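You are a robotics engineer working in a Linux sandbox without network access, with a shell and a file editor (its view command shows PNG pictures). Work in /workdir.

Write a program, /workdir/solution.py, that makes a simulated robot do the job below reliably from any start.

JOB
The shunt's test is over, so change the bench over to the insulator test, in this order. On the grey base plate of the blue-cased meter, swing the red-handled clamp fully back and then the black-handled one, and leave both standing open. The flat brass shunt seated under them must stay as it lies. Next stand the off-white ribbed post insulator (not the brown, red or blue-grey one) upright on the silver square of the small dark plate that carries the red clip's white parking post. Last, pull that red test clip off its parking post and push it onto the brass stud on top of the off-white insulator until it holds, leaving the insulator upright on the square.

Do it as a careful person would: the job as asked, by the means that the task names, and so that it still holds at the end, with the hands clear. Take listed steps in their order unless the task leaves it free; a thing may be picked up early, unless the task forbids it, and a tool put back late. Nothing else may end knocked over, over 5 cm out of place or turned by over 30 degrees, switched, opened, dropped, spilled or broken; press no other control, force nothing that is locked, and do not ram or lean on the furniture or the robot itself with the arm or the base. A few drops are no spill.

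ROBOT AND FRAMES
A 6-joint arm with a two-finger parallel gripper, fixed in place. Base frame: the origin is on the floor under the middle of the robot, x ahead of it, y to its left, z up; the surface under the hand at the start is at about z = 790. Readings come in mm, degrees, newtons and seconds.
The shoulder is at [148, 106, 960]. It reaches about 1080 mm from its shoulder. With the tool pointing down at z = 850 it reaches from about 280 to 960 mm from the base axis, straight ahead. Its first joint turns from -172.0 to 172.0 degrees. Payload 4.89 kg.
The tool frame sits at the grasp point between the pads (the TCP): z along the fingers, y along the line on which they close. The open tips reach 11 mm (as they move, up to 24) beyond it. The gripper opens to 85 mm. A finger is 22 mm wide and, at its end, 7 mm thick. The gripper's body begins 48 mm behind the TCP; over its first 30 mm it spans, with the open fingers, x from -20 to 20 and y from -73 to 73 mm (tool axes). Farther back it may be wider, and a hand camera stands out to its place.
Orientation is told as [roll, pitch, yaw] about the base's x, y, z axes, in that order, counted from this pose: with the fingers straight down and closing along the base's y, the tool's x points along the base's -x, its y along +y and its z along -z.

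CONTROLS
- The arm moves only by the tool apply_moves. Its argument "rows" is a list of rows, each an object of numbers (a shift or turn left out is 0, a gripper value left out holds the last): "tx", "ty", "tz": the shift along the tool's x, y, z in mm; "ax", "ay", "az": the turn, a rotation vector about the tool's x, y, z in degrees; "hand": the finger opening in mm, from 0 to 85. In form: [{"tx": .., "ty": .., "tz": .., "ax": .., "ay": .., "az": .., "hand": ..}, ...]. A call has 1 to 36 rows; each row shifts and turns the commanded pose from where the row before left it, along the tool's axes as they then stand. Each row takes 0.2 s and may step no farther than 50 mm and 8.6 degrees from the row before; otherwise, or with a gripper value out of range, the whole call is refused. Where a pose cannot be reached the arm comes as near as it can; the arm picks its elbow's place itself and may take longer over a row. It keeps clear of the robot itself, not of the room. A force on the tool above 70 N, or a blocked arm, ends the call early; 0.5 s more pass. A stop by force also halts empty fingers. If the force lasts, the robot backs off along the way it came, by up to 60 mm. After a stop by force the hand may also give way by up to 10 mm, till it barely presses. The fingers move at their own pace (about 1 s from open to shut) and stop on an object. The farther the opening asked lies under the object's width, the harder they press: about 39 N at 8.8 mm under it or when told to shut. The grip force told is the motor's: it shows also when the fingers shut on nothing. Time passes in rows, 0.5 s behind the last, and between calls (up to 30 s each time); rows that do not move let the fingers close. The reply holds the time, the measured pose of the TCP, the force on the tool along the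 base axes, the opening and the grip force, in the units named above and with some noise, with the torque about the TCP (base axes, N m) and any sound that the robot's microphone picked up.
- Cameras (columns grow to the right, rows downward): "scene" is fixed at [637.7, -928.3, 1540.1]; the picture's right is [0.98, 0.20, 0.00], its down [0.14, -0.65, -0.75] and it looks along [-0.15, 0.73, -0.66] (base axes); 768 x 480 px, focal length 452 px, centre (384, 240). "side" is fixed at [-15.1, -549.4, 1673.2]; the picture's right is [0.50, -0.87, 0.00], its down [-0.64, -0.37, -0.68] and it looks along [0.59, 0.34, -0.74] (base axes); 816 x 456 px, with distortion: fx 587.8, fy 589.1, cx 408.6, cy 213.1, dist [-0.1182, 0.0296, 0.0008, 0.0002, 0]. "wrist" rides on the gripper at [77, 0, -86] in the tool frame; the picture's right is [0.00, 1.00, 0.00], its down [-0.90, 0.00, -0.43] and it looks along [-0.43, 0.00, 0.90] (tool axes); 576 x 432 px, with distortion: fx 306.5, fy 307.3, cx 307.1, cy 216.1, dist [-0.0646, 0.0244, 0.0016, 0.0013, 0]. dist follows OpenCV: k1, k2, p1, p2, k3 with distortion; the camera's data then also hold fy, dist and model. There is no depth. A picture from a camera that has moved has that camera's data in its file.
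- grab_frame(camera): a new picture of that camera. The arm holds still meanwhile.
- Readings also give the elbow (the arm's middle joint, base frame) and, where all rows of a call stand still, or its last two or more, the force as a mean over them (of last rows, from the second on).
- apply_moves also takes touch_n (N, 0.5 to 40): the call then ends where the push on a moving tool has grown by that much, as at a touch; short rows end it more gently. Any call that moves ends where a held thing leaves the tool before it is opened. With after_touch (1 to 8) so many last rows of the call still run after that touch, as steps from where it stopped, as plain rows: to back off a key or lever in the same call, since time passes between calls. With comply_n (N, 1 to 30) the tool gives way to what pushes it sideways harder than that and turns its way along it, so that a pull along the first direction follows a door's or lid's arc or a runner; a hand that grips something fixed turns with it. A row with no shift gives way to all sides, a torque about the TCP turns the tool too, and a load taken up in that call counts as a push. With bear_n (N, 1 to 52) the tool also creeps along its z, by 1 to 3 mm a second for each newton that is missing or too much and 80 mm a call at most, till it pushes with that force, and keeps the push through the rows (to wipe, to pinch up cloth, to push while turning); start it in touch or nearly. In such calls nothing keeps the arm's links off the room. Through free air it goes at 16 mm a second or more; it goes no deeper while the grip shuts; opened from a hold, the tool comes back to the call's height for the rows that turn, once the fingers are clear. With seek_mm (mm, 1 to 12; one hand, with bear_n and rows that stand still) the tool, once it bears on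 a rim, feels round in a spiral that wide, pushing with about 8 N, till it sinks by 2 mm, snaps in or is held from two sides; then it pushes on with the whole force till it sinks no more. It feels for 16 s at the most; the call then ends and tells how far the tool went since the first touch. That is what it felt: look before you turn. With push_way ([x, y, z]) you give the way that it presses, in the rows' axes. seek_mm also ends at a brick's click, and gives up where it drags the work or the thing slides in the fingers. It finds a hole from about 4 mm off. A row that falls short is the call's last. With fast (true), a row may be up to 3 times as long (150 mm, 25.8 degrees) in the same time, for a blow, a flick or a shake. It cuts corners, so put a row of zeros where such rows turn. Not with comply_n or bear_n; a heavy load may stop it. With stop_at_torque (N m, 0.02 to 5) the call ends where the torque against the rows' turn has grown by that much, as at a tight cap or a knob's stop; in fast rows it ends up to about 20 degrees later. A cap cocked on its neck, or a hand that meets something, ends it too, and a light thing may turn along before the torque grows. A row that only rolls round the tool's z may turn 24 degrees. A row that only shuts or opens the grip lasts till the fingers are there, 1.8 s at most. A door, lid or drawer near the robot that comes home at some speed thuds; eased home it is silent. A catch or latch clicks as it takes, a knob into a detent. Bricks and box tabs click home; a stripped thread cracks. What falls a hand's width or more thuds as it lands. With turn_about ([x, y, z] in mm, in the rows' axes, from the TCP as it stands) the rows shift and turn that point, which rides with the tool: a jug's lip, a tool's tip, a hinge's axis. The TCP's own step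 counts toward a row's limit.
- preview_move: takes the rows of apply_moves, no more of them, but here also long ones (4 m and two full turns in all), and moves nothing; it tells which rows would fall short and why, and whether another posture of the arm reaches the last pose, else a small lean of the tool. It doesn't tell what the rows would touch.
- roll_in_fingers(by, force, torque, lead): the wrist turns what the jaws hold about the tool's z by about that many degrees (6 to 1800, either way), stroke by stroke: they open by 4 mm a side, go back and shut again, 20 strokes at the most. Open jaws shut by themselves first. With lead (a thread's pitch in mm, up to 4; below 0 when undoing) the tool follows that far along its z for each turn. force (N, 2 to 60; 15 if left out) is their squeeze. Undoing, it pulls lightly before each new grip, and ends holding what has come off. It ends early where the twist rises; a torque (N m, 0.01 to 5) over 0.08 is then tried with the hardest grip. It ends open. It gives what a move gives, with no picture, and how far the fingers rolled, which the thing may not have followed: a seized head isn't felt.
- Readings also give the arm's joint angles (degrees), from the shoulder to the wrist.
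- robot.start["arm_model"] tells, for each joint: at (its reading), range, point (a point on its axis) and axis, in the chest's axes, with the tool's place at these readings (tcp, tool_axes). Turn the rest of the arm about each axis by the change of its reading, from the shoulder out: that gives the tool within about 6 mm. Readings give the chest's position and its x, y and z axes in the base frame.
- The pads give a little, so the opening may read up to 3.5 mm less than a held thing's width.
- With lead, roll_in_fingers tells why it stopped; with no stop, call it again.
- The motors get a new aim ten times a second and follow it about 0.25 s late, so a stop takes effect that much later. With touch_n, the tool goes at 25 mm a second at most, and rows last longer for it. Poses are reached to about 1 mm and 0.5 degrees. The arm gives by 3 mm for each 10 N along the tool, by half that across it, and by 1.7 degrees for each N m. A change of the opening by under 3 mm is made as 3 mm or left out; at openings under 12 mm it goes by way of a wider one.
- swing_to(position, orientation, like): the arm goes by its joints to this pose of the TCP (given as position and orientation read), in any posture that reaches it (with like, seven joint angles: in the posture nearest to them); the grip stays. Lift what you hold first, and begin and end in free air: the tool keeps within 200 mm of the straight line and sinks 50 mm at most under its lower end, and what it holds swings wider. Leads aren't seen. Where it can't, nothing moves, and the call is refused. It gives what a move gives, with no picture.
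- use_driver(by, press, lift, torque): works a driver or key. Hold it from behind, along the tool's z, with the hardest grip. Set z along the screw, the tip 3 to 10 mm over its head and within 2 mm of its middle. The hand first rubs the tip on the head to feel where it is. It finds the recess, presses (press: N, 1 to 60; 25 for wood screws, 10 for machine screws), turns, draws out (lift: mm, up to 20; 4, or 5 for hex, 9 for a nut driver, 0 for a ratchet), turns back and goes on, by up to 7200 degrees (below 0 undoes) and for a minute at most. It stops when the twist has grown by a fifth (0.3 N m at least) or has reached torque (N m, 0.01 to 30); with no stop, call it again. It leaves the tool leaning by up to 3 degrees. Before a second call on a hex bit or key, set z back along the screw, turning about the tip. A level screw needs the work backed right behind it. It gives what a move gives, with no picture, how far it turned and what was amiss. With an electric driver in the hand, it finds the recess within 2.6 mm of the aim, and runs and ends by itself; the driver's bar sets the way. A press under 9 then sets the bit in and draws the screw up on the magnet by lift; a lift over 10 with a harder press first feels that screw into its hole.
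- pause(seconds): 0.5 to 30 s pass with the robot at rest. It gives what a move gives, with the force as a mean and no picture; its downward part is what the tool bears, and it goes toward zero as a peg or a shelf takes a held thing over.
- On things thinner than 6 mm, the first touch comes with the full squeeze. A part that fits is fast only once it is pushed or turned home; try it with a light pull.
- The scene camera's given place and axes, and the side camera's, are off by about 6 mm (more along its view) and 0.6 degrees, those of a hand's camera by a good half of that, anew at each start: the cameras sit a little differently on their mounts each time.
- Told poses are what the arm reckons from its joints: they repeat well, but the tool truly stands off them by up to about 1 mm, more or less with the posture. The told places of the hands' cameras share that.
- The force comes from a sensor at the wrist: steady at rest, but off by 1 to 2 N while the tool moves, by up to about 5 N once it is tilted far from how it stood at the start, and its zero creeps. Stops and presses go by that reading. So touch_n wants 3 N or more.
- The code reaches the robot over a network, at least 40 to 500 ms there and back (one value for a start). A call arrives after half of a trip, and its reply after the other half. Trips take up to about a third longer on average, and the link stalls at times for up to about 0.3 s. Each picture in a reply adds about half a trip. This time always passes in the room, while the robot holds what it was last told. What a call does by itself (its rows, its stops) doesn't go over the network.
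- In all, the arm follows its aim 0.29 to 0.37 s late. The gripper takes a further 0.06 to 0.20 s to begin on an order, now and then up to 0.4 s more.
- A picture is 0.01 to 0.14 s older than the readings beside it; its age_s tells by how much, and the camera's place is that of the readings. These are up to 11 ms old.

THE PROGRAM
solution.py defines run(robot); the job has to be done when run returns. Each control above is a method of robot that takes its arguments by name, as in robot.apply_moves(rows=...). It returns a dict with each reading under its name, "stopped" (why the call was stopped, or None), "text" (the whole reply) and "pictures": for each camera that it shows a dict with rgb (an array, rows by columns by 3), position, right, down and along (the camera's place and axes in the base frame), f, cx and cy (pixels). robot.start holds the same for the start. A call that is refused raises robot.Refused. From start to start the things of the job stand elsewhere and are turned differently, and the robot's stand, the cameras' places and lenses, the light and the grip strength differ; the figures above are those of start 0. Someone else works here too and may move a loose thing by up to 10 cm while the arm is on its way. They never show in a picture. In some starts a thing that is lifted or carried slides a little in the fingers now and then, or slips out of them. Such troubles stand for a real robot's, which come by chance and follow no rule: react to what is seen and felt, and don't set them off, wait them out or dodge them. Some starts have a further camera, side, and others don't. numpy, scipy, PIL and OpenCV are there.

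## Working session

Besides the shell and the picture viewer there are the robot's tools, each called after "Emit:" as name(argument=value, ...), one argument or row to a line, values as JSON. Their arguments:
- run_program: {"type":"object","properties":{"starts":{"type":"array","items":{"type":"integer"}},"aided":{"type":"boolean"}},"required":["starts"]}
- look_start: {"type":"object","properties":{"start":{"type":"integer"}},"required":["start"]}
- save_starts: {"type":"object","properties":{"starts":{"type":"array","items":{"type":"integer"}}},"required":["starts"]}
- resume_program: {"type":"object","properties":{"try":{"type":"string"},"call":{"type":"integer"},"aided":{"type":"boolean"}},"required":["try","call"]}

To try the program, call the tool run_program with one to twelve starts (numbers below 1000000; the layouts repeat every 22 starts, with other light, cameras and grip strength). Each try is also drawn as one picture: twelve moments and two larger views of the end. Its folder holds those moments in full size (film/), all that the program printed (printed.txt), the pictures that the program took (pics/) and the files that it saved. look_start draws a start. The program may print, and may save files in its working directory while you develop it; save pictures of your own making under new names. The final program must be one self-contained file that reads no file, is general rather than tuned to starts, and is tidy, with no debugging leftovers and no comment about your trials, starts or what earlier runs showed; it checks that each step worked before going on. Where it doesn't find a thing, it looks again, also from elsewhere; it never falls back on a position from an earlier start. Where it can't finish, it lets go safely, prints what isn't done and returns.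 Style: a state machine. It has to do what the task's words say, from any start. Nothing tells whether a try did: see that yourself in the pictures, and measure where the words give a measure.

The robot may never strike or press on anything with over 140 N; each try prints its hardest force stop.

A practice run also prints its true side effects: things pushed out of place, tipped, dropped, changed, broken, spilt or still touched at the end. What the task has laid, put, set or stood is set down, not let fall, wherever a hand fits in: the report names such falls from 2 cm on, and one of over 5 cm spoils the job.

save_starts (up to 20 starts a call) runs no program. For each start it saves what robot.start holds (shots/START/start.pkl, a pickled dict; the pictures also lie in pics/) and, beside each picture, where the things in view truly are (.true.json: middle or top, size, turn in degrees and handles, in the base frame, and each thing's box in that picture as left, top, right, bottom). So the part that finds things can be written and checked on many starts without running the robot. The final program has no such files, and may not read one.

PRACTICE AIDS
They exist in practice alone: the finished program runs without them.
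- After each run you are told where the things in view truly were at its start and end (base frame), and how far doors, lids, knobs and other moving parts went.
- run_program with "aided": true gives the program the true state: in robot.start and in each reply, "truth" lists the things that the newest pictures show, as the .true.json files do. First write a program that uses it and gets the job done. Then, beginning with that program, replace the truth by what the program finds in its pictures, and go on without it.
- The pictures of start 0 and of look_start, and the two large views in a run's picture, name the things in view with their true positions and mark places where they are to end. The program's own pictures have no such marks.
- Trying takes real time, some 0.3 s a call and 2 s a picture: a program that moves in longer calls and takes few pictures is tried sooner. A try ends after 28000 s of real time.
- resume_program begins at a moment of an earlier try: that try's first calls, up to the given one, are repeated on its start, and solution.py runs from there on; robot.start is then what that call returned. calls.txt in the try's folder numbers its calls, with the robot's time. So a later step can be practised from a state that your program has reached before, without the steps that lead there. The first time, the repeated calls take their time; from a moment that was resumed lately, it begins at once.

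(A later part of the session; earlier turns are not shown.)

Emit:
run_program(
  starts=[48,49,50,51,52,53,54,55,56,57,58,59],
)

```text
start 48: the program ran to its end; ended at 189 s after 124 calls; force stops 0; side effects: none; picture: runs/015_start48/film.png
truly, at the start (base frame, mm): micro-ohmmeter left clamp middle [604.0, -400.0, 852.0], turned to 0.3 degrees (shut 0.0, open 80.0); micro-ohmmeter right clamp middle [604.0, -500.0, 852.0], turned to -0.0 degrees (shut 0.0, open 80.0); current shunt middle [607.0, -426.0, 817.0], turned -67.0 degrees; post insulator middle [717.0, 120.0, 835.0], turned 94.0 degrees; earth plate top [575.0, -60.0, 802.0], turned -90.0 degrees; test clip middle [555.0, -175.0, 895.0], turned -90.0 degrees; surge arrester middle [650.0, 198.0, 835.0], turned -94.0 degrees; black earth lead middle [679.0, 45.0, 808.0]; post insulator middle [550.0, 318.0, 835.0], turned -95.0 degrees; insulation tester range dial middle [812.0, -10.0, 891.0], turned to 0.0 degrees (shut 0.0, open 150.0); parts carton middle [884.0, 70.0, 1405.0], turned -91.0 degrees; parts tray middle [355.0, 198.0, 812.0], turned -90.0 degrees; parts carton middle [881.0, 214.0, 1390.0], turned -90.0 degrees; post insulator middle [660.0, 318.0, 835.0], turned -90.0 degrees; capacitor middle [869.0, -60.0, 1409.0], turned -91.0 degrees; voltage transformer middle [755.0, 258.0, 835.0], turned -87.0 degrees
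truly, at the end (base frame, mm): micro-ohmmeter left clamp middle [683.0, -400.0, 930.0], turned to 80.0 degrees (shut 0.0, open 80.0); micro-ohmmeter right clamp middle [683.0, -500.0, 930.0], turned to 79.9 degrees (shut 0.0, open 80.0); current shunt middle [607.0, -426.0, 817.0], turned -67.0 degrees; post insulator middle [574.0, -60.0, 847.0], turned 94.0 degrees; earth plate top [575.0, -60.0, 802.0], turned -90.0 degrees; test clip middle [574.0, -60.0, 921.0], turned -91.0 degrees; red test lead middle [635.0, -137.0, 847.0]; black earth lead middle [679.0, 45.0, 808.0]; insulation tester range dial middle [812.0, -10.0, 891.0], turned to 0.0 degrees (shut 0.0, open 150.0); insulation tester test button middle [820.0, -110.0, 887.0], slid to -0.0 (shut 0.0, open 3.0); surge arrester middle [650.0, 198.0, 835.0], turned -94.0 degrees; parts tray middle [355.0, 198.0, 812.0], turned -90.0 degrees
truly, parts that move: micro-ohmmeter left clamp turns from 0 (shut) to 80 (open) degrees: 0.3 at the start, 0.3 to 80 on the way, 80 at the end; micro-ohmmeter right clamp turns from 0 (shut) to 80 (open) degrees: -0 at the start, -0 to 79.9 on the way, 79.9 at the end; insulation tester range dial turns from 0 (shut) to 150 (open) degrees: 0 at the start, 0 to 0 on the way, 0 at the end; insulation tester test button slides from 0 (shut) to 3 (open) mm: -0 at the start, -0 to -0 on the way, -0 at the end; micro-ohmmeter range dial turns from 0 (shut) to 100 (open) degrees: 50 at the start, 50 to 50 on the way, 50 at the end; fuse drawer slides from 0 (shut) to 328 (open) mm: 0 at the start, 0 to 0 on the way, 0 at the end; fuse checker test button slides from 0 (shut) to 3 (open) mm: -0 at the start, -0 to -0 on the way, -0 at the end; micro-ohmmeter start button slides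 from 0 (shut) to 3 (open) mm: -0 at the start, -0 to -0 on the way, -0 at the end
The red clamp stands at 79 degrees.
The black clamp stands at 80 degrees.
The insulator stands on the square.
The clip sits on the insulator.
Done: the bench is set up for the insulator test.

start 49: the program ran to its end; ended at 185 s after 123 calls; force stops 0; side effects: none; picture: runs/015_start49/film.png
truly, at the start (base frame, mm): micro-ohmmeter left clamp middle [654.0, -300.0, 852.0], turned to -0.0 degrees (shut 0.0, open 80.0); micro-ohmmeter right clamp middle [654.0, -400.0, 852.0], turned to -0.0 degrees (shut 0.0, open 80.0); current shunt middle [665.0, -350.0, 815.0], turned 180.0 degrees; post insulator middle [590.0, 270.0, 835.0], turned -95.0 degrees; earth plate top [625.0, 40.0, 802.0], turned -90.0 degrees; test clip middle [605.0, -75.0, 895.0], turned -90.0 degrees; red test lead middle [714.0, -105.0, 829.0]; insulation tester test button middle [870.0, -10.0, 887.0], slid to -0.0 (shut 0.0, open 3.0); insulation tester range dial middle [862.0, 90.0, 891.0], turned to 0.0 degrees (shut 0.0, open 150.0); black earth lead middle [729.0, 145.0, 808.0]; capacitor middle [919.0, -47.0, 1409.0], turned -91.0 degrees; capacitor middle [919.0, -133.0, 1409.0], turned -89.0 degrees; capacitor middle [919.0, 40.0, 1409.0], turned -91.0 degrees
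truly, at the end (base frame, mm): micro-ohmmeter left clamp middle [733.0, -300.0, 930.0], turned to 80.0 degrees (shut 0.0, open 80.0); micro-ohmmeter right clamp middle [733.0, -400.0, 930.0], turned to 80.0 degrees (shut 0.0, open 80.0); current shunt middle [665.0, -350.0, 815.0], turned 180.0 degrees; post insulator middle [626.0, 39.0, 847.0], turned -95.0 degrees; earth plate top [625.0, 40.0, 802.0], turned -90.0 degrees; test clip middle [626.0, 39.0, 921.0], turned -90.0 degrees; red test lead middle [686.0, -38.0, 847.0]; black earth lead middle [729.0, 145.0, 808.0]; surge arrester middle [700.0, 260.0, 835.0], turned -94.0 degrees; insulation tester range dial middle [862.0, 90.0, 891.0], turned to 0.0 degrees (shut 0.0, open 150.0); insulation tester test button middle [870.0, -10.0, 887.0], slid to -0.0 (shut 0.0, open 3.0); parts tray middle [405.0, 260.0, 812.0], turned -90.0 degrees; post insulator middle [600.0, 380.0, 835.0], turned -95.0 degrees
truly, parts that move: micro-ohmmeter left clamp turns from 0 (shut) to 80 (open) degrees: -0 at the start, -0 to 80 on the way, 80 at the end; micro-ohmmeter right clamp turns from 0 (shut) to 80 (open) degrees: -0 at the start, -0 to 80 on the way, 80 at the end; insulation tester test button slides from 0 (shut) to 3 (open) mm: -0 at the start, -0 to -0 on the way, -0 at the end; insulation tester range dial turns from 0 (shut) to 150 (open) degrees: 0 at the start, 0 to 0 on the way, 0 at the end; micro-ohmmeter range dial turns from 0 (shut) to 100 (open) degrees: 50 at the start, 50 to 50 on the way, 50 at the end; fuse drawer slides from 0 (shut) to 328 (open) mm: 0 at the start, 0 to 0 on the way, 0 at the end; fuse checker test button slides from 0 (shut) to 3 (open) mm: -0 at the start, -0 to -0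 on the way, -0 at the end; micro-ohmmeter start button slides from 0 (shut) to 3 (open) mm: -0 at the start, -0 to -0 on the way, -0 at the end
The red clamp stands at 80 degrees.
The black clamp stands at 80 degrees.
The insulator stands on the square.
The clip sits on the insulator.
Done: the bench is set up for the insulator test.

start 50: the program ran to its end; ended at 195 s after 123 calls; force stops 0; side effects: none; picture: runs/015_start50/film.png
truly, at the start (base frame, mm): micro-ohmmeter left clamp middle [604.0, -400.0, 852.0], turned to -0.0 degrees (shut 0.0, open 80.0); micro-ohmmeter right clamp middle [604.0, -500.0, 852.0], turned to -0.0 degrees (shut 0.0, open 80.0); current shunt middle [615.0, -450.0, 815.0], turned 180.0 degrees; post insulator middle [540.0, 170.0, 835.0], turned -95.0 degrees; earth plate top [575.0, -60.0, 802.0], turned -90.0 degrees; test clip middle [555.0, -175.0, 895.0], turned -90.0 degrees
truly, at the end (base frame, mm): micro-ohmmeter left clamp middle [683.0, -400.0, 930.0], turned to 80.0 degrees (shut 0.0, open 80.0); micro-ohmmeter right clamp middle [683.0, -500.0, 930.0], turned to 80.0 degrees (shut 0.0, open 80.0); current shunt middle [615.0, -450.0, 815.0], turned 180.0 degrees; post insulator middle [574.0, -59.0, 847.0], turned -95.0 degrees; earth plate top [575.0, -60.0, 802.0], turned -90.0 degrees; test clip middle [574.0, -59.0, 921.0], turned -90.0 degrees; red test lead middle [635.0, -137.0, 847.0]; black earth lead middle [679.0, 45.0, 808.0]; surge arrester middle [650.0, 160.0, 835.0], turned -94.0 degrees; insulation tester range dial middle [812.0, -10.0, 891.0], turned to 0.0 degrees (shut 0.0, open 150.0); insulation tester test button middle [820.0, -110.0, 887.0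], slid to -0.0 (shut 0.0, open 3.0); parts tray middle [355.0, 160.0, 812.0], turned -90.0 degrees; post insulator middle [550.0, 280.0, 835.0], turned -95.0 degrees
truly, parts that move: micro-ohmmeter left clamp turns from 0 (shut) to 80 (open) degrees: -0 at the start, -0 to 80 on the way, 80 at the end; micro-ohmmeter right clamp turns from 0 (shut) to 80 (open) degrees: -0 at the start, -0 to 80 on the way, 80 at the end; insulation tester range dial turns from 0 (shut) to 150 (open) degrees: 0 at the start, 0 to 0 on the way, 0 at the end; insulation tester test button slides from 0 (shut) to 3 (open) mm: -0 at the start, -0 to -0 on the way, -0 at the end; micro-ohmmeter range dial turns from 0 (shut) to 100 (open) degrees: 50 at the start, 50 to 50 on the way, 50 at the end; fuse drawer slides from 0 (shut) to 328 (open) mm: 0 at the start, 0 to 0 on the way, 0 at the end; fuse checker test button slides from 0 (shut) to 3 (open) mm: -0 at the start, -0 to -0 on the way, -0 at the end; micro-ohmmeter start button slides from 0 (shut) to 3 (open) mm: -0 at the start, -0 to -0 on the way, -0 at the end
The red clamp stands at 79 degrees.
The black clamp stands at 80 degrees.
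The insulator stands on the square.
The clip sits on the insulator.
Done: the bench is set up for the insulator test.

start 51: the program ran to its end; ended at 212 s after 122 calls; force stops 0; side effects: none; picture: runs/015_start51/film.png
truly, at the start (base frame, mm): micro-ohmmeter left clamp middle [654.0, -500.0, 852.0], turned to 0.4 degrees (shut 0.0, open 80.0); micro-ohmmeter right clamp middle [654.0, -600.0, 852.0], turned to -0.0 degrees (shut 0.0, open 80.0); current shunt middle [655.0, -527.0, 817.0], turned 110.0 degrees; post insulator middle [562.0, 9.0, 835.0], turned -119.0 degrees; earth plate top [625.0, -160.0, 802.0], turned -90.0 degrees; test clip middle [605.0, -275.0, 895.0], turned -90.0 degrees
truly, at the end (base frame, mm): micro-ohmmeter left clamp middle [733.0, -500.0, 930.0], turned to 80.0 degrees (shut 0.0, open 80.0); micro-ohmmeter right clamp middle [733.0, -600.0, 930.0], turned to 80.0 degrees (shut 0.0, open 80.0); current shunt middle [655.0, -527.0, 817.0], turned 110.0 degrees; post insulator middle [625.0, -161.0, 847.0], turned -120.0 degrees; earth plate top [625.0, -160.0, 802.0], turned -90.0 degrees; test clip middle [625.0, -161.0, 921.0], turned -90.0 degrees; red test lead middle [685.0, -238.0, 847.0]; black earth lead middle [729.0, -56.0, 808.0]; surge arrester middle [700.0, 30.0, 835.0], turned -94.0 degrees; parts tray middle [405.0, 30.0, 812.0], turned -90.0 degrees; insulation tester range dial middle [862.0, -110.0, 891.0], turned to 0.0 degrees (shut 0.0, open 150.0); insulation tester test button middle [870.0, -210.0, 887.0], slid to -0.0 (shut 0.0, open 3.0); post insulator middle [600.0, 150.0, 835.0], turned -95.0 degrees; post insulator middle [710.0, 150.0, 835.0], turned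 -90.0 degrees; voltage transformer middle [805.0, 90.0, 835.0], turned -87.0 degrees
truly, parts that move: micro-ohmmeter left clamp turns from 0 (shut) to 80 (open) degrees: 0.4 at the start, 0.4 to 80 on the way, 80 at the end; micro-ohmmeter right clamp turns from 0 (shut) to 80 (open) degrees: -0 at the start, -0 to 80 on the way, 80 at the end; insulation tester range dial turns from 0 (shut) to 150 (open) degrees: 0 at the start, 0 to 0 on the way, 0 at the end; insulation tester test button slides from 0 (shut) to 3 (open) mm: -0 at the start, -0 to -0 on the way, -0 at the end; micro-ohmmeter range dial turns from 0 (shut) to 100 (open) degrees: 50 at the start, 50 to 50 on the way, 50 at the end; fuse drawer slides from 0 (shut) to 328 (open) mm: 0 at the start, 0 to 0 on the way, 0 at the end; fuse checker test button slides from 0 (shut) to 3 (open) mm: -0 at the start, -0 to -0 on the way, -0 at the end; micro-ohmmeter start button slides from 0 (shut) to 3 (open) mm: -0 at the start, -0 to -0 on the way, -0 at the end
The red clamp stands at 79 degrees.
The black clamp stands at 80 degrees.
The insulator stands on the square.
The clip sits on the insulator.
Done: the bench is set up for the insulator test.

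start 52: the program ran to its end; ended at 200 s after 123 calls; force stops 0; side effects: none; picture: runs/015_start52/film.png
truly, at the start (base frame, mm): micro-ohmmeter left clamp middle [704.0, -300.0, 852.0], turned to -0.0 degrees (shut 0.0, open 80.0); micro-ohmmeter right clamp middle [704.0, -400.0, 852.0], turned to -0.0 degrees (shut 0.0, open 80.0); current shunt middle [710.0, -331.0, 816.0], turned -179.0 degrees; post insulator middle [612.0, 228.0, 835.0], turned 10.0 degrees; earth plate top [675.0, 40.0, 802.0], turned -90.0 degrees; test clip middle [655.0, -75.0, 895.0], turned -90.0 degrees
truly, at the end (base frame, mm): micro-ohmmeter left clamp middle [783.0, -300.0, 930.0], turned to 80.0 degrees (shut 0.0, open 80.0); micro-ohmmeter right clamp middle [783.0, -400.0, 930.0], turned to 80.0 degrees (shut 0.0, open 80.0); current shunt middle [710.0, -331.0, 816.0], turned -179.0 degrees; post insulator middle [674.0, 40.0, 847.0], turned 9.0 degrees; earth plate top [675.0, 40.0, 802.0], turned -90.0 degrees; test clip middle [674.0, 40.0, 921.0], turned -90.0 degrees; red test lead middle [735.0, -37.0, 847.0]; black earth lead middle [779.0, 145.0, 808.0]; surge arrester middle [726.0, 260.0, 835.0], turned -94.0 degrees; insulation tester range dial middle [912.0, 90.0, 891.0], turned to 0.0 degrees (shut 0.0, open 150.0); insulation tester test button middle [920.0, -10.0, 887.0], slid to -0.0 (shut 0.0, open 3.0); parts tray middle [431.0, 260.0, 812.0], turned -90.0 degrees; post insulator middle [626.0, 380.0, 835.0], turned -95.0 degrees
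truly, parts that move: micro-ohmmeter left clamp turns from 0 (shut) to 80 (open) degrees: -0 at the start, -0 to 80 on the way, 80 at the end; micro-ohmmeter right clamp turns from 0 (shut) to 80 (open) degrees: -0 at the start, -0 to 80 on the way, 80 at the end; insulation tester range dial turns from 0 (shut) to 150 (open) degrees: 0 at the start, 0 to 0 on the way, 0 at the end; insulation tester test button slides from 0 (shut) to 3 (open) mm: -0 at the start, -0 to -0 on the way, -0 at the end; micro-ohmmeter range dial turns from 0 (shut) to 100 (open) degrees: 50 at the start, 50 to 50 on the way, 50 at the end; fuse drawer slides from 0 (shut) to 328 (open) mm: 0 at the start, 0 to 0 on the way, 0 at the end; fuse checker test button slides from 0 (shut) to 3 (open) mm: -0 at the start, -0 to -0 on the way, -0 at the end; micro-ohmmeter start button slides from 0 (shut) to 3 (open) mm: -0 at the start, -0 to -0 on the way, -0 at the end
The red clamp stands at 80 degrees.
The black clamp stands at 80 degrees.
The insulator stands on the square.
The clip sits on the insulator.
Done: the bench is set up for the insulator test.

start 53: the program ran to its end; ended at 230 s after 121 calls; force stops 0; side effects: none; picture: runs/015_start53/film.png
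truly, at the start (base frame, mm): micro-ohmmeter left clamp middle [604.0, -350.0, 852.0], turned to -0.0 degrees (shut 0.0, open 80.0); micro-ohmmeter right clamp middle [604.0, -450.0, 852.0], turned to -0.0 degrees (shut 0.0, open 80.0); current shunt middle [615.0, -400.0, 815.0], turned 180.0 degrees; post insulator middle [540.0, 220.0, 835.0], turned -95.0 degrees; earth plate top [575.0, -10.0, 802.0], turned -90.0 degrees; test clip middle [555.0, -125.0, 895.0], turned -90.0 degrees; capacitor middle [869.0, -10.0, 1409.0], turned -91.0 degrees; capacitor middle [869.0, -97.0, 1409.0], turned -91.0 degrees; parts carton middle [884.0, 120.0, 1405.0], turned -91.0 degrees; capacitor middle [868.0, -183.0, 1409.0], turned -89.0 degrees; insulation tester range dial middle [812.0, 40.0, 891.0], turned to 0.0 degrees (shut 0.0, open 150.0); insulation tester test button middle [820.0, -60.0, 887.0], slid to -0.0 (shut 0.0, open 3.0); capacitor middle [950.0, -16.0, 1409.0], turned -93.0 degrees; black earth lead middle [679.0, 94.0, 808.0]; red test lead middle [664.0, -155.0, 829.0]; surge arrester middle [650.0, 210.0, 835.0], turned -94.0 degrees
truly, at the end (base frame, mm): micro-ohmmeter left clamp middle [683.0, -350.0, 930.0], turned to 80.0 degrees (shut 0.0, open 80.0); micro-ohmmeter right clamp middle [683.0, -450.0, 930.0], turned to 80.0 degrees (shut 0.0, open 80.0); current shunt middle [615.0, -400.0, 815.0], turned 180.0 degrees; post insulator middle [577.0, -10.0, 847.0], turned -94.0 degrees; earth plate top [575.0, -10.0, 802.0], turned -90.0 degrees; test clip middle [577.0, -10.0, 921.0], turned -89.0 degrees; red test lead middle [636.0, -87.0, 847.0]; black earth lead middle [679.0, 94.0, 808.0]; surge arrester middle [650.0, 210.0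, 835.0], turned -94.0 degrees; insulation tester range dial middle [812.0, 40.0, 891.0], turned to 0.0 degrees (shut 0.0, open 150.0); insulation tester test button middle [820.0, -60.0, 887.0], slid to -0.0 (shut 0.0, open 3.0); parts tray middle [355.0, 210.0, 812.0], turned -90.0 degrees; post insulator middle [550.0, 330.0, 835.0], turned -95.0 degrees
truly, parts that move: micro-ohmmeter left clamp turns from 0 (shut) to 80 (open) degrees: -0 at the start, -0 to 80 on the way, 80 at the end; micro-ohmmeter right clamp turns from 0 (shut) to 80 (open) degrees: -0 at the start, -0 to 80 on the way, 80 at the end; insulation tester range dial turns from 0 (shut) to 150 (open) degrees: 0 at the start, 0 to 0 on the way, 0 at the end; insulation tester test button slides from 0 (shut) to 3 (open) mm: -0 at the start, -0 to -0 on the way, -0 at the end; micro-ohmmeter range dial turns from 0 (shut) to 100 (open) degrees: 50 at the start, 50 to 50 on the way, 50 at the end; fuse drawer slides from 0 (shut) to 328 (open) mm: 0 at the start, 0 to 0 on the way, 0 at the end; micro-ohmmeter start button slides from 0 (shut) to 3 (open) mm: -0 at the start, -0 to -0 on the way, -0 at the end; micro-ohmmeter power switch turns from 0 (shut) to 50 (open) degrees: -0 at the start, -0 to -0 on the way, -0 at the end
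The red clamp stands at 80 degrees.
The black clamp stands at 80 degrees.
The insulator stands on the square.
The clip sits on the insulator.
Done: the bench is set up for the insulator test.

start 54: the program ran to its end; ended at 208 s after 124 calls; force stops 0; side effects: none; picture: runs/015_start54/film.png
truly, at the start (base frame, mm): micro-ohmmeter left clamp middle [604.0, -450.0, 852.0], turned to -0.0 degrees (shut 0.0, open 80.0); micro-ohmmeter right clamp middle [604.0, -550.0, 852.0], turned to -0.0 degrees (shut 0.0, open 80.0); current shunt middle [622.0, -474.0, 817.0], turned 28.0 degrees; post insulator middle [564.0, 61.0, 835.0], turned 73.0 degrees; earth plate top [575.0, -110.0, 802.0], turned -90.0 degrees; test clip middle [555.0, -225.0, 895.0], turned -90.0 degrees
truly, at the end (base frame, mm): micro-ohmmeter left clamp middle [683.0, -450.0, 930.0], turned to 80.0 degrees (shut 0.0, open 80.0); micro-ohmmeter right clamp middle [683.0, -550.0, 930.0], turned to 80.0 degrees (shut 0.0, open 80.0); current shunt middle [622.0, -474.0, 817.0], turned 28.0 degrees; post insulator middle [579.0, -110.0, 847.0], turned 73.0 degrees; earth plate top [575.0, -110.0, 802.0], turned -90.0 degrees; test clip middle [579.0, -110.0, 921.0], turned -90.0 degrees; red test lead middle [636.0, -187.0, 847.0]; black earth lead middle [679.0, -6.0, 808.0]; insulation tester range dial middle [812.0, -60.0, 891.0], turned to 0.0 degrees (shut 0.0, open 150.0); insulation tester test button middle [820.0, -160.0, 887.0], slid to -0.0 (shut 0.0, open 3.0); surge arrester middle [650.0, 149.0, 835.0], turned -94.0 degrees; parts tray middle [355.0, 149.0, 812.0], turned -90.0 degrees
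truly, parts that move: micro-ohmmeter left clamp turns from 0 (shut) to 80 (open) degrees: -0 at the start, -0 to 80 on the way, 80 at the end; micro-ohmmeter right clamp turns from 0 (shut) to 80 (open) degrees: -0 at the start, -0 to 80 on the way, 80 at the end; insulation tester range dial turns from 0 (shut) to 150 (open) degrees: 0 at the start, 0 to 0 on the way, 0 at the end; insulation tester test button slides from 0 (shut) to 3 (open) mm: -0 at the start, -0 to -0 on the way, -0 at the end; micro-ohmmeter range dial turns from 0 (shut) to 100 (open) degrees: 50 at the start, 50 to 50 on the way, 50 at the end; fuse checker test button slides from 0 (shut) to 3 (open) mm: -0 at the start, -0 to -0 on the way, -0 at the end; micro-ohmmeter start button slides from 0 (shut) to 3 (open) mm: -0 at the start, -0 to -0 on the way, -0 at the end; micro-ohmmeter power switch turns from 0 (shut) to 50 (open) degrees: -0 at the start, -0 to -0 on the way, -0 at the end
The red clamp stands at 80 degrees.
The black clamp stands at 79 degrees.
The insulator stands on the square.
The clip sits on the insulator.
Done: the bench is set up for the insulator test.

start 55: the program ran to its end; ended at 212 s after 124 calls; force stops 0; side effects: none; picture: runs/015_start55/film.png
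truly, at the start (base frame, mm): micro-ohmmeter left clamp middle [654.0, -400.0, 852.0], turned to -0.0 degrees (shut 0.0, open 80.0); micro-ohmmeter right clamp middle [654.0, -500.0, 852.0], turned to -0.0 degrees (shut 0.0, open 80.0); current shunt middle [653.0, -413.0, 816.0], turned 158.0 degrees; post insulator middle [613.0, 170.0, 835.0], turned 165.0 degrees; earth plate top [625.0, -60.0, 802.0], turned -90.0 degrees; test clip middle [605.0, -175.0, 895.0], turned -90.0 degrees; red test lead middle [714.0, -205.0, 829.0]; capacitor middle [918.0, -233.0, 1409.0], turned -89.0 degrees; capacitor middle [919.0, -148.0, 1409.0], turned -91.0 degrees
truly, at the end (base frame, mm): micro-ohmmeter left clamp middle [733.0, -400.0, 930.0], turned to 80.0 degrees (shut 0.0, open 80.0); micro-ohmmeter right clamp middle [733.0, -500.0, 930.0], turned to 80.0 degrees (shut 0.0, open 80.0); current shunt middle [653.0, -413.0, 816.0], turned 158.0 degrees; post insulator middle [627.0, -60.0, 847.0], turned 165.0 degrees; earth plate top [625.0, -60.0, 802.0], turned -90.0 degrees; test clip middle [627.0, -60.0, 921.0], turned -90.0 degrees; red test lead middle [685.0, -137.0, 847.0]; black earth lead middle [729.0, 44.0, 808.0]; insulation tester range dial middle [862.0, -10.0, 891.0], turned to 0.0 degrees (shut 0.0, open 150.0); insulation tester test button middle [870.0, -110.0, 887.0], slid to -0.0 (shut 0.0, open 3.0); surge arrester middle [700.0, 186.0, 835.0], turned -94.0 degrees; parts tray middle [405.0, 186.0, 812.0], turned -90.0 degrees
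truly, parts that move: micro-ohmmeter left clamp turns from 0 (shut) to 80 (open) degrees: -0 at the start, -0 to 80 on the way, 80 at the end; micro-ohmmeter right clamp turns from 0 (shut) to 80 (open) degrees: -0 at the start, -0 to 80 on the way, 80 at the end; insulation tester range dial turns from 0 (shut) to 150 (open) degrees: 0 at the start, 0 to 0 on the way, 0 at the end; insulation tester test button slides from 0 (shut) to 3 (open) mm: -0 at the start, -0 to -0 on the way, -0 at the end; micro-ohmmeter range dial turns from 0 (shut) to 100 (open) degrees: 50 at the start, 50 to 50 on the way, 50 at the end; fuse drawer slides from 0 (shut) to 328 (open) mm: 0 at the start, 0 to 0 on the way, 0 at the end; fuse checker test button slides from 0 (shut) to 3 (open) mm: -0 at the start, -0 to -0 on the way, -0 at the end; micro-ohmmeter start button slides from 0 (shut) to 3 (open) mm: -0 at the start, -0 to -0 on the way, -0 at the end
The red clamp stands at 80 degrees.
The black clamp stands at 80 degrees.
The insulator stands on the square.
The clip sits on the insulator.
Done: the bench is set up for the insulator test.

start 56: the program ran to its end; ended at 204 s after 122 calls; force stops 0; side effects: none; picture: runs/015_start56/film.png
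truly, at the start (base frame, mm): micro-ohmmeter left clamp middle [604.0, -350.0, 852.0], turned to -0.0 degrees (shut 0.0, open 80.0); micro-ohmmeter right clamp middle [604.0, -450.0, 852.0], turned to -0.0 degrees (shut 0.0, open 80.0); current shunt middle [589.0, -362.0, 815.0], turned 149.0 degrees; post insulator middle [515.0, 149.0, 835.0], turned 125.0 degrees; earth plate top [575.0, -10.0, 802.0], turned -90.0 degrees; test clip middle [555.0, -125.0, 895.0], turned -90.0 degrees; capacitor middle [869.0, -10.0, 1409.0], turned -91.0 degrees; surge arrester middle [608.0, 210.0, 835.0], turned -94.0 degrees; parts carton middle [884.0, 120.0, 1405.0], turned -91.0 degrees; black earth lead middle [679.0, 95.0, 808.0]; capacitor middle [869.0, -97.0, 1409.0], turned -91.0 degrees; insulation tester range dial middle [812.0, 40.0, 891.0], turned to 0.0 degrees (shut 0.0, open 150.0)
truly, at the end (base frame, mm): micro-ohmmeter left clamp middle [683.0, -350.0, 930.0], turned to 80.0 degrees (shut 0.0, open 80.0); micro-ohmmeter right clamp middle [682.0, -450.0, 930.0], turned to 79.8 degrees (shut 0.0, open 80.0); current shunt middle [589.0, -362.0, 815.0], turned 149.0 degrees; post insulator middle [575.0, -9.0, 847.0], turned 128.0 degrees; earth plate top [575.0, -10.0, 802.0], turned -90.0 degrees; test clip middle [575.0, -9.0, 921.0], turned -91.0 degrees; red test lead middle [635.0, -87.0, 847.0]; black earth lead middle [679.0, 95.0, 808.0]; surge arrester middle [608.0, 210.0, 835.0], turned -94.0 degrees; insulation tester range dial middle [812.0, 40.0, 891.0], turned to 0.0 degrees (shut 0.0, open 150.0); insulation tester test button middle [820.0, -60.0, 887.0], slid to -0.0 (shut 0.0, open 3.0); parts tray middle [313.0, 210.0, 812.0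], turned -90.0 degrees; post insulator middle [508.0, 330.0, 835.0], turned -95.0 degrees; voltage transformer middle [713.0, 270.0, 835.0], turned -87.0 degrees; post insulator middle [618.0, 330.0, 835.0], turned -90.0 degrees
truly, parts that move: micro-ohmmeter left clamp turns from 0 (shut) to 80 (open) degrees: -0 at the start, -0 to 80 on the way, 80 at the end; micro-ohmmeter right clamp turns from 0 (shut) to 80 (open) degrees: -0 at the start, -0 to 79.8 on the way, 79.8 at the end; insulation tester range dial turns from 0 (shut) to 150 (open) degrees: 0 at the start, 0 to 0 on the way, 0 at the end; insulation tester test button slides from 0 (shut) to 3 (open) mm: -0 at the start, -0 to -0 on the way, -0 at the end; micro-ohmmeter range dial turns from 0 (shut) to 100 (open) degrees: 50 at the start, 50 to 50 on the way, 50 at the end; fuse drawer slides from 0 (shut) to 328 (open) mm: 0 at the start, 0 to 0 on the way, 0 at the end; fuse checker test button slides from 0 (shut) to 3 (open) mm: -0 at the start, -0 to -0 on the way, -0 at the end; micro-ohmmeter start button slides from 0 (shut) to 3 (open) mm: -0 at the start, -0 to -0 on the way, -0 at the end
The red clamp stands at 80 degrees.
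The black clamp stands at 80 degrees.
The insulator stands on the square.
The clip sits on the insulator.
Done: the bench is set up for the insulator test.

start 57: the program ran to its end; ended at 250 s after 124 calls; force stops 0; side effects: none; picture: runs/015_start57/film.png
truly, at the start (base frame, mm): micro-ohmmeter left clamp middle [754.0, -400.0, 852.0], turned to -0.0 degrees (shut 0.0, open 80.0); micro-ohmmeter right clamp middle [754.0, -500.0, 852.0], turned to -0.0 degrees (shut 0.0, open 80.0); current shunt middle [763.0, -477.0, 817.0], turned 157.0 degrees; post insulator middle [722.0, 90.0, 835.0], turned -84.0 degrees; earth plate top [725.0, -60.0, 802.0], turned -90.0 degrees; test clip middle [705.0, -175.0, 895.0], turned -90.0 degrees
truly, at the end (base frame, mm): micro-ohmmeter left clamp middle [833.0, -400.0, 930.0], turned to 80.0 degrees (shut 0.0, open 80.0); micro-ohmmeter right clamp middle [833.0, -500.0, 930.0], turned to 80.0 degrees (shut 0.0, open 80.0); current shunt middle [763.0, -477.0, 817.0], turned 157.0 degrees; post insulator middle [725.0, -61.0, 847.0], turned -83.0 degrees; earth plate top [725.0, -60.0, 802.0], turned -90.0 degrees; test clip middle [725.0, -61.0, 921.0], turned -90.0 degrees; red test lead middle [785.0, -138.0, 847.0]; black earth lead middle [829.0, 44.0, 808.0]; insulation tester range dial middle [962.0, -10.0, 891.0], turned to 0.0 degrees (shut 0.0, open 150.0); insulation tester test button middle [970.0, -110.0, 887.0], slid to -0.0 (shut 0.0, open 3.0); surge arrester middle [800.0, 191.0, 835.0], turned -94.0 degrees; parts tray middle [505.0, 191.0, 812.0], turned -90.0 degrees
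truly, parts that move: micro-ohmmeter left clamp turns from 0 (shut) to 80 (open) degrees: -0 at the start, -0 to 80 on the way, 80 at the end; micro-ohmmeter right clamp turns from 0 (shut) to 80 (open) degrees: -0 at the start, -0 to 80 on the way, 80 at the end; insulation tester range dial turns from 0 (shut) to 150 (open) degrees: 0 at the start, 0 to 0 on the way, 0 at the end; insulation tester test button slides from 0 (shut) to 3 (open) mm: -0 at the start, -0 to -0 on the way, -0 at the end; micro-ohmmeter range dial turns from 0 (shut) to 100 (open) degrees: 50 at the start, 50 to 50 on the way, 50 at the end; fuse drawer slides from 0 (shut) to 328 (open) mm: 0 at the start, 0 to 0 on the way, 0 at the end; fuse checker test button slides from 0 (shut) to 3 (open) mm: -0 at the start, -0 to -0 on the way, -0 at the end; micro-ohmmeter start button slides from 0 (shut) to 3 (open) mm: -0 at the start, -0 to -0 on the way, -0 at the end
The red clamp stands at 80 degrees.
The black clamp stands at 80 degrees.
The insulator stands on the square.
The clip sits on the insulator.
Done: the bench is set up for the insulator test.

start 58: the program ran to its end; ended at 247 s after 132 calls; force stops 0; side effects: none; picture: runs/015_start58/film.png
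truly, at the start (base frame, mm): micro-ohmmeter left clamp middle [654.0, -350.0, 852.0], turned to -0.0 degrees (shut 0.0, open 80.0); micro-ohmmeter right clamp middle [654.0, -450.0, 852.0], turned to -0.0 degrees (shut 0.0, open 80.0); current shunt middle [665.0, -434.0, 817.0], turned -85.0 degrees; post insulator middle [563.0, 101.0, 835.0], turned -162.0 degrees; earth plate top [625.0, -10.0, 802.0], turned -90.0 degrees; test clip middle [605.0, -125.0, 895.0], turned -90.0 degrees; red test lead middle [714.0, -155.0, 829.0]; capacitor middle [918.0, -183.0, 1409.0], turned -89.0 degrees; insulation tester test button middle [870.0, -60.0, 887.0], slid to -0.0 (shut 0.0, open 3.0); capacitor middle [919.0, -98.0, 1409.0], turned -91.0 degrees
truly, at the end (base frame, mm): micro-ohmmeter left clamp middle [733.0, -350.0, 930.0], turned to 80.0 degrees (shut 0.0, open 80.0); micro-ohmmeter right clamp middle [733.0, -450.0, 930.0], turned to 79.9 degrees (shut 0.0, open 80.0); current shunt middle [665.0, -434.0, 817.0], turned -85.0 degrees; post insulator middle [627.0, -11.0, 847.0], turned -162.0 degrees; earth plate top [625.0, -10.0, 802.0], turned -90.0 degrees; test clip middle [627.0, -11.0, 921.0], turned -90.0 degrees; red test lead middle [686.0, -88.0, 847.0]; black earth lead middle [729.0, 94.0, 808.0]; surge arrester middle [700.0, 182.0, 835.0], turned -94.0 degrees; parts tray middle [405.0, 182.0, 812.0], turned -90.0 degrees; insulation tester range dial middle [862.0, 40.0, 891.0], turned to 0.0 degrees (shut 0.0, open 150.0); insulation tester test button middle [870.0, -60.0, 887.0], slid to -0.0 (shut 0.0, open 3.0); post insulator middle [600.0, 302.0, 835.0], turned -95.0 degrees; post insulator middle [710.0, 302.0, 835.0],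 turned -90.0 degrees; voltage transformer middle [805.0, 242.0, 835.0], turned -87.0 degrees
truly, parts that move: micro-ohmmeter left clamp turns from 0 (shut) to 80 (open) degrees: -0 at the start, -0 to 80 on the way, 80 at the end; micro-ohmmeter right clamp turns from 0 (shut) to 80 (open) degrees: -0 at the start, -0 to 80 on the way, 79.9 at the end; insulation tester test button slides from 0 (shut) to 3 (open) mm: -0 at the start, -0 to -0 on the way, -0 at the end; insulation tester range dial turns from 0 (shut) to 150 (open) degrees: 0 at the start, 0 to 0 on the way, 0 at the end; micro-ohmmeter range dial turns from 0 (shut) to 100 (open) degrees: 50 at the start, 50 to 50 on the way, 50 at the end; fuse drawer slides from 0 (shut) to 328 (open) mm: 0 at the start, 0 to 0 on the way, 0 at the end; fuse checker test button slides from 0 (shut) to 3 (open) mm: -0 at the start, -0 to -0 on the way, -0 at the end; micro-ohmmeter start button slides from 0 (shut) to 3 (open) mm: -0 at the start, -0 to -0 on the way, -0 at the end
The red clamp stands at 80 degrees.
The black clamp stands at 80 degrees.
The insulator is not between the fingers.
The insulator stands on the square.
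The clip sits on the insulator.
Done: the bench is set up for the insulator test.

start 59: the program ran to its end; ended at 188 s after 123 calls; force stops 0; side effects: none; picture: runs/015_start59/film.png
truly, at the start (base frame, mm): micro-ohmmeter left clamp middle [604.0, -350.0, 852.0], turned to -0.0 degrees (shut 0.0, open 80.0); micro-ohmmeter right clamp middle [604.0, -450.0, 852.0], turned to -0.0 degrees (shut 0.0, open 80.0); current shunt middle [613.0, -437.0, 817.0], turned -94.0 degrees; post insulator middle [524.0, 160.0, 835.0], turned 156.0 degrees; earth plate top [575.0, -10.0, 802.0], turned -90.0 degrees; test clip middle [555.0, -125.0, 895.0], turned -90.0 degrees; red test lead middle [664.0, -155.0, 829.0]; capacitor middle [869.0, -97.0, 1409.0], turned -91.0 degrees; capacitor middle [869.0, -183.0, 1409.0], turned -89.0 degrees; insulation tester test button middle [820.0, -60.0, 887.0], slid to -0.0 (shut 0.0, open 3.0); capacitor middle [869.0, -10.0, 1409.0], turned -91.0 degrees; insulation tester range dial middle [812.0, 40.0, 891.0], turned to 0.0 degrees (shut 0.0, open 150.0); post insulator middle [872.0, -293.0, 1405.0], turned -89.0 degrees; black earth lead middle [679.0, 95.0, 808.0]
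truly, at the end (base frame, mm): micro-ohmmeter left clamp middle [683.0, -350.0, 930.0], turned to 80.0 degrees (shut 0.0, open 80.0); micro-ohmmeter right clamp middle [683.0, -450.0, 930.0], turned to 80.0 degrees (shut 0.0, open 80.0); current shunt middle [613.0, -437.0, 817.0], turned -94.0 degrees; post insulator middle [575.0, -11.0, 847.0], turned 156.0 degrees; earth plate top [575.0, -10.0, 802.0], turned -90.0 degrees; test clip middle [575.0, -11.0, 921.0], turned -90.0 degrees; red test lead middle [636.0, -88.0, 847.0]; black earth lead middle [679.0, 95.0, 808.0]; surge arrester middle [614.0, 210.0, 835.0], turned -94.0 degrees; insulation tester range dial middle [812.0, 40.0, 891.0], turned to 0.0 degrees (shut 0.0, open 150.0); insulation tester test button middle [820.0, -60.0, 887.0], slid to -0.0 (shut 0.0, open 3.0); parts tray middle [319.0, 210.0, 812.0], turned -90.0 degrees; post insulator middle [514.0, 330.0, 835.0], turned -95.0 degrees; voltage transformer middle [719.0, 270.0, 835.0], turned -87.0 degrees; post insulator middle [624.0, 330.0, 835.0], turned -90.0 degrees
truly, parts that move: micro-ohmmeter left clamp turns from 0 (shut) to 80 (open) degrees: -0 at the start, -0 to 80 on the way, 80 at the end; micro-ohmmeter right clamp turns from 0 (shut) to 80 (open) degrees: -0 at the start, -0 to 80 on the way, 80 at the end; insulation tester test button slides from 0 (shut) to 3 (open) mm: -0 at the start, -0 to -0 on the way, -0 at the end; insulation tester range dial turns from 0 (shut) to 150 (open) degrees: 0 at the start, 0 to 0 on the way, 0 at the end; micro-ohmmeter range dial turns from 0 (shut) to 100 (open) degrees: 50 at the start, 50 to 50 on the way, 50 at the end; fuse drawer slides from 0 (shut) to 328 (open)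 mm: 0 at the start, 0 to 0 on the way, 0 at the end; fuse checker test button slides from 0 (shut) to 3 (open) mm: -0 at the start, -0 to -0 on the way, -0 at the end; micro-ohmmeter start button slides from 0 (shut) to 3 (open) mm: -0 at the start, -0 to -0 on the way, -0 at the end
The red clamp stands at 80 degrees.
The black clamp stands at 80 degrees.
The insulator stands on the square.
The clip sits on the insulator.
Done: the bench is set up for the insulator test.
```

```bash
cd /workdir && wc -l solution.py && python3 -c "import ast;ast.parse(open('solution.py').read());print('ok')" && grep -nE "DBG|truth|open\(|pickle|inj" solution.py | head; ls runs | tail -15; cat runs/015_start58/printed.txt
```

```text
1137 solution.py
ok
014_start18
014_start2
014_start5
015_start48
015_start49
015_start50
015_start51
015_start52
015_start53
015_start54
015_start55
015_start56
015_start57
015_start58
015_start59
The red clamp stands at 80 degrees.
The black clamp stands at 80 degrees.
The insulator is not between the fingers.
The insulator stands on the square.
The clip sits on the insulator.
Done: the bench is set up for the insulator test.
```

View /workdir/runs/015_start58/film.png

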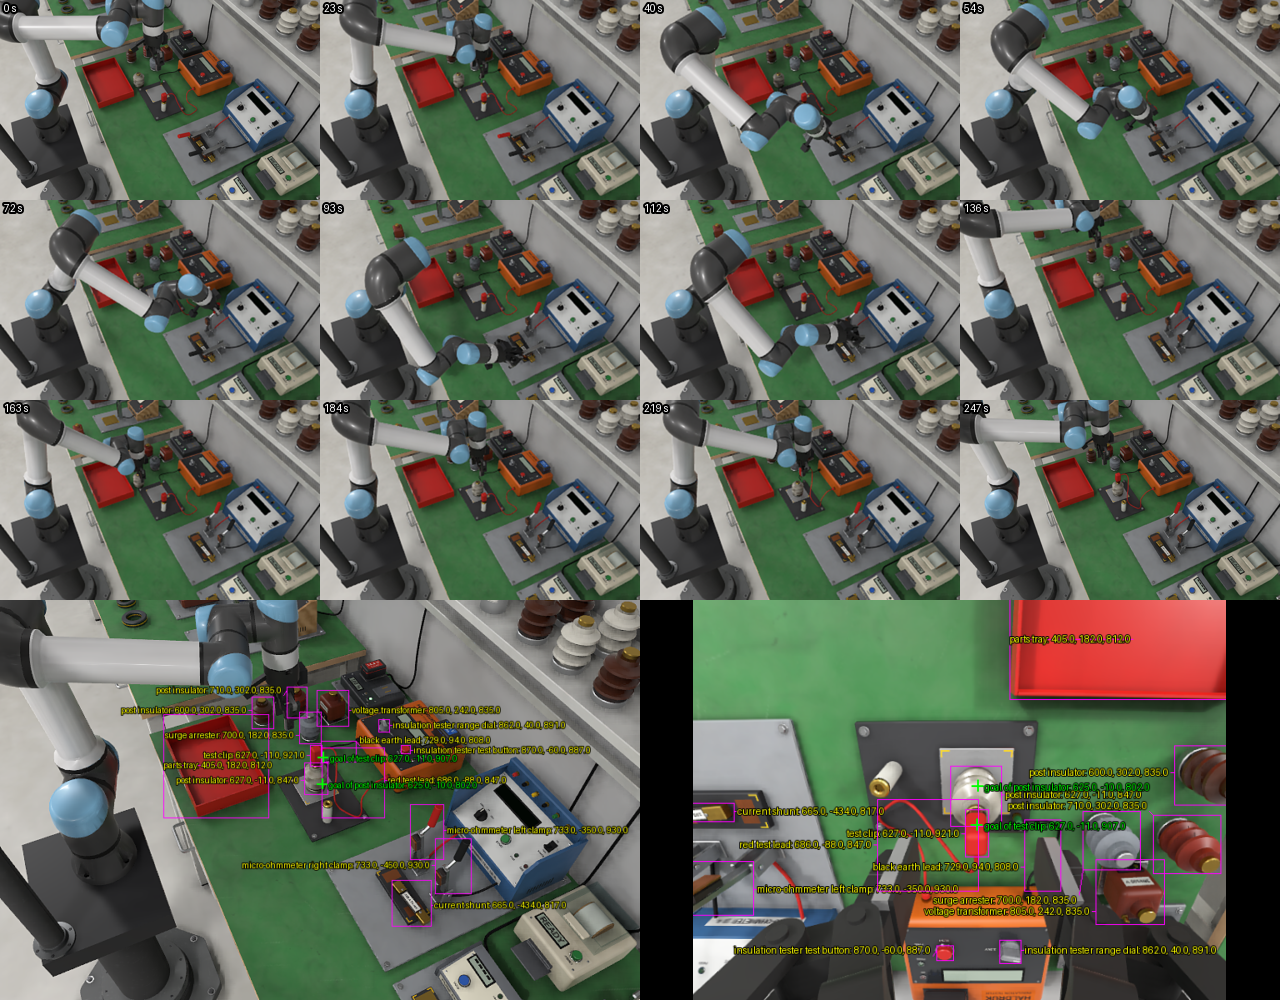

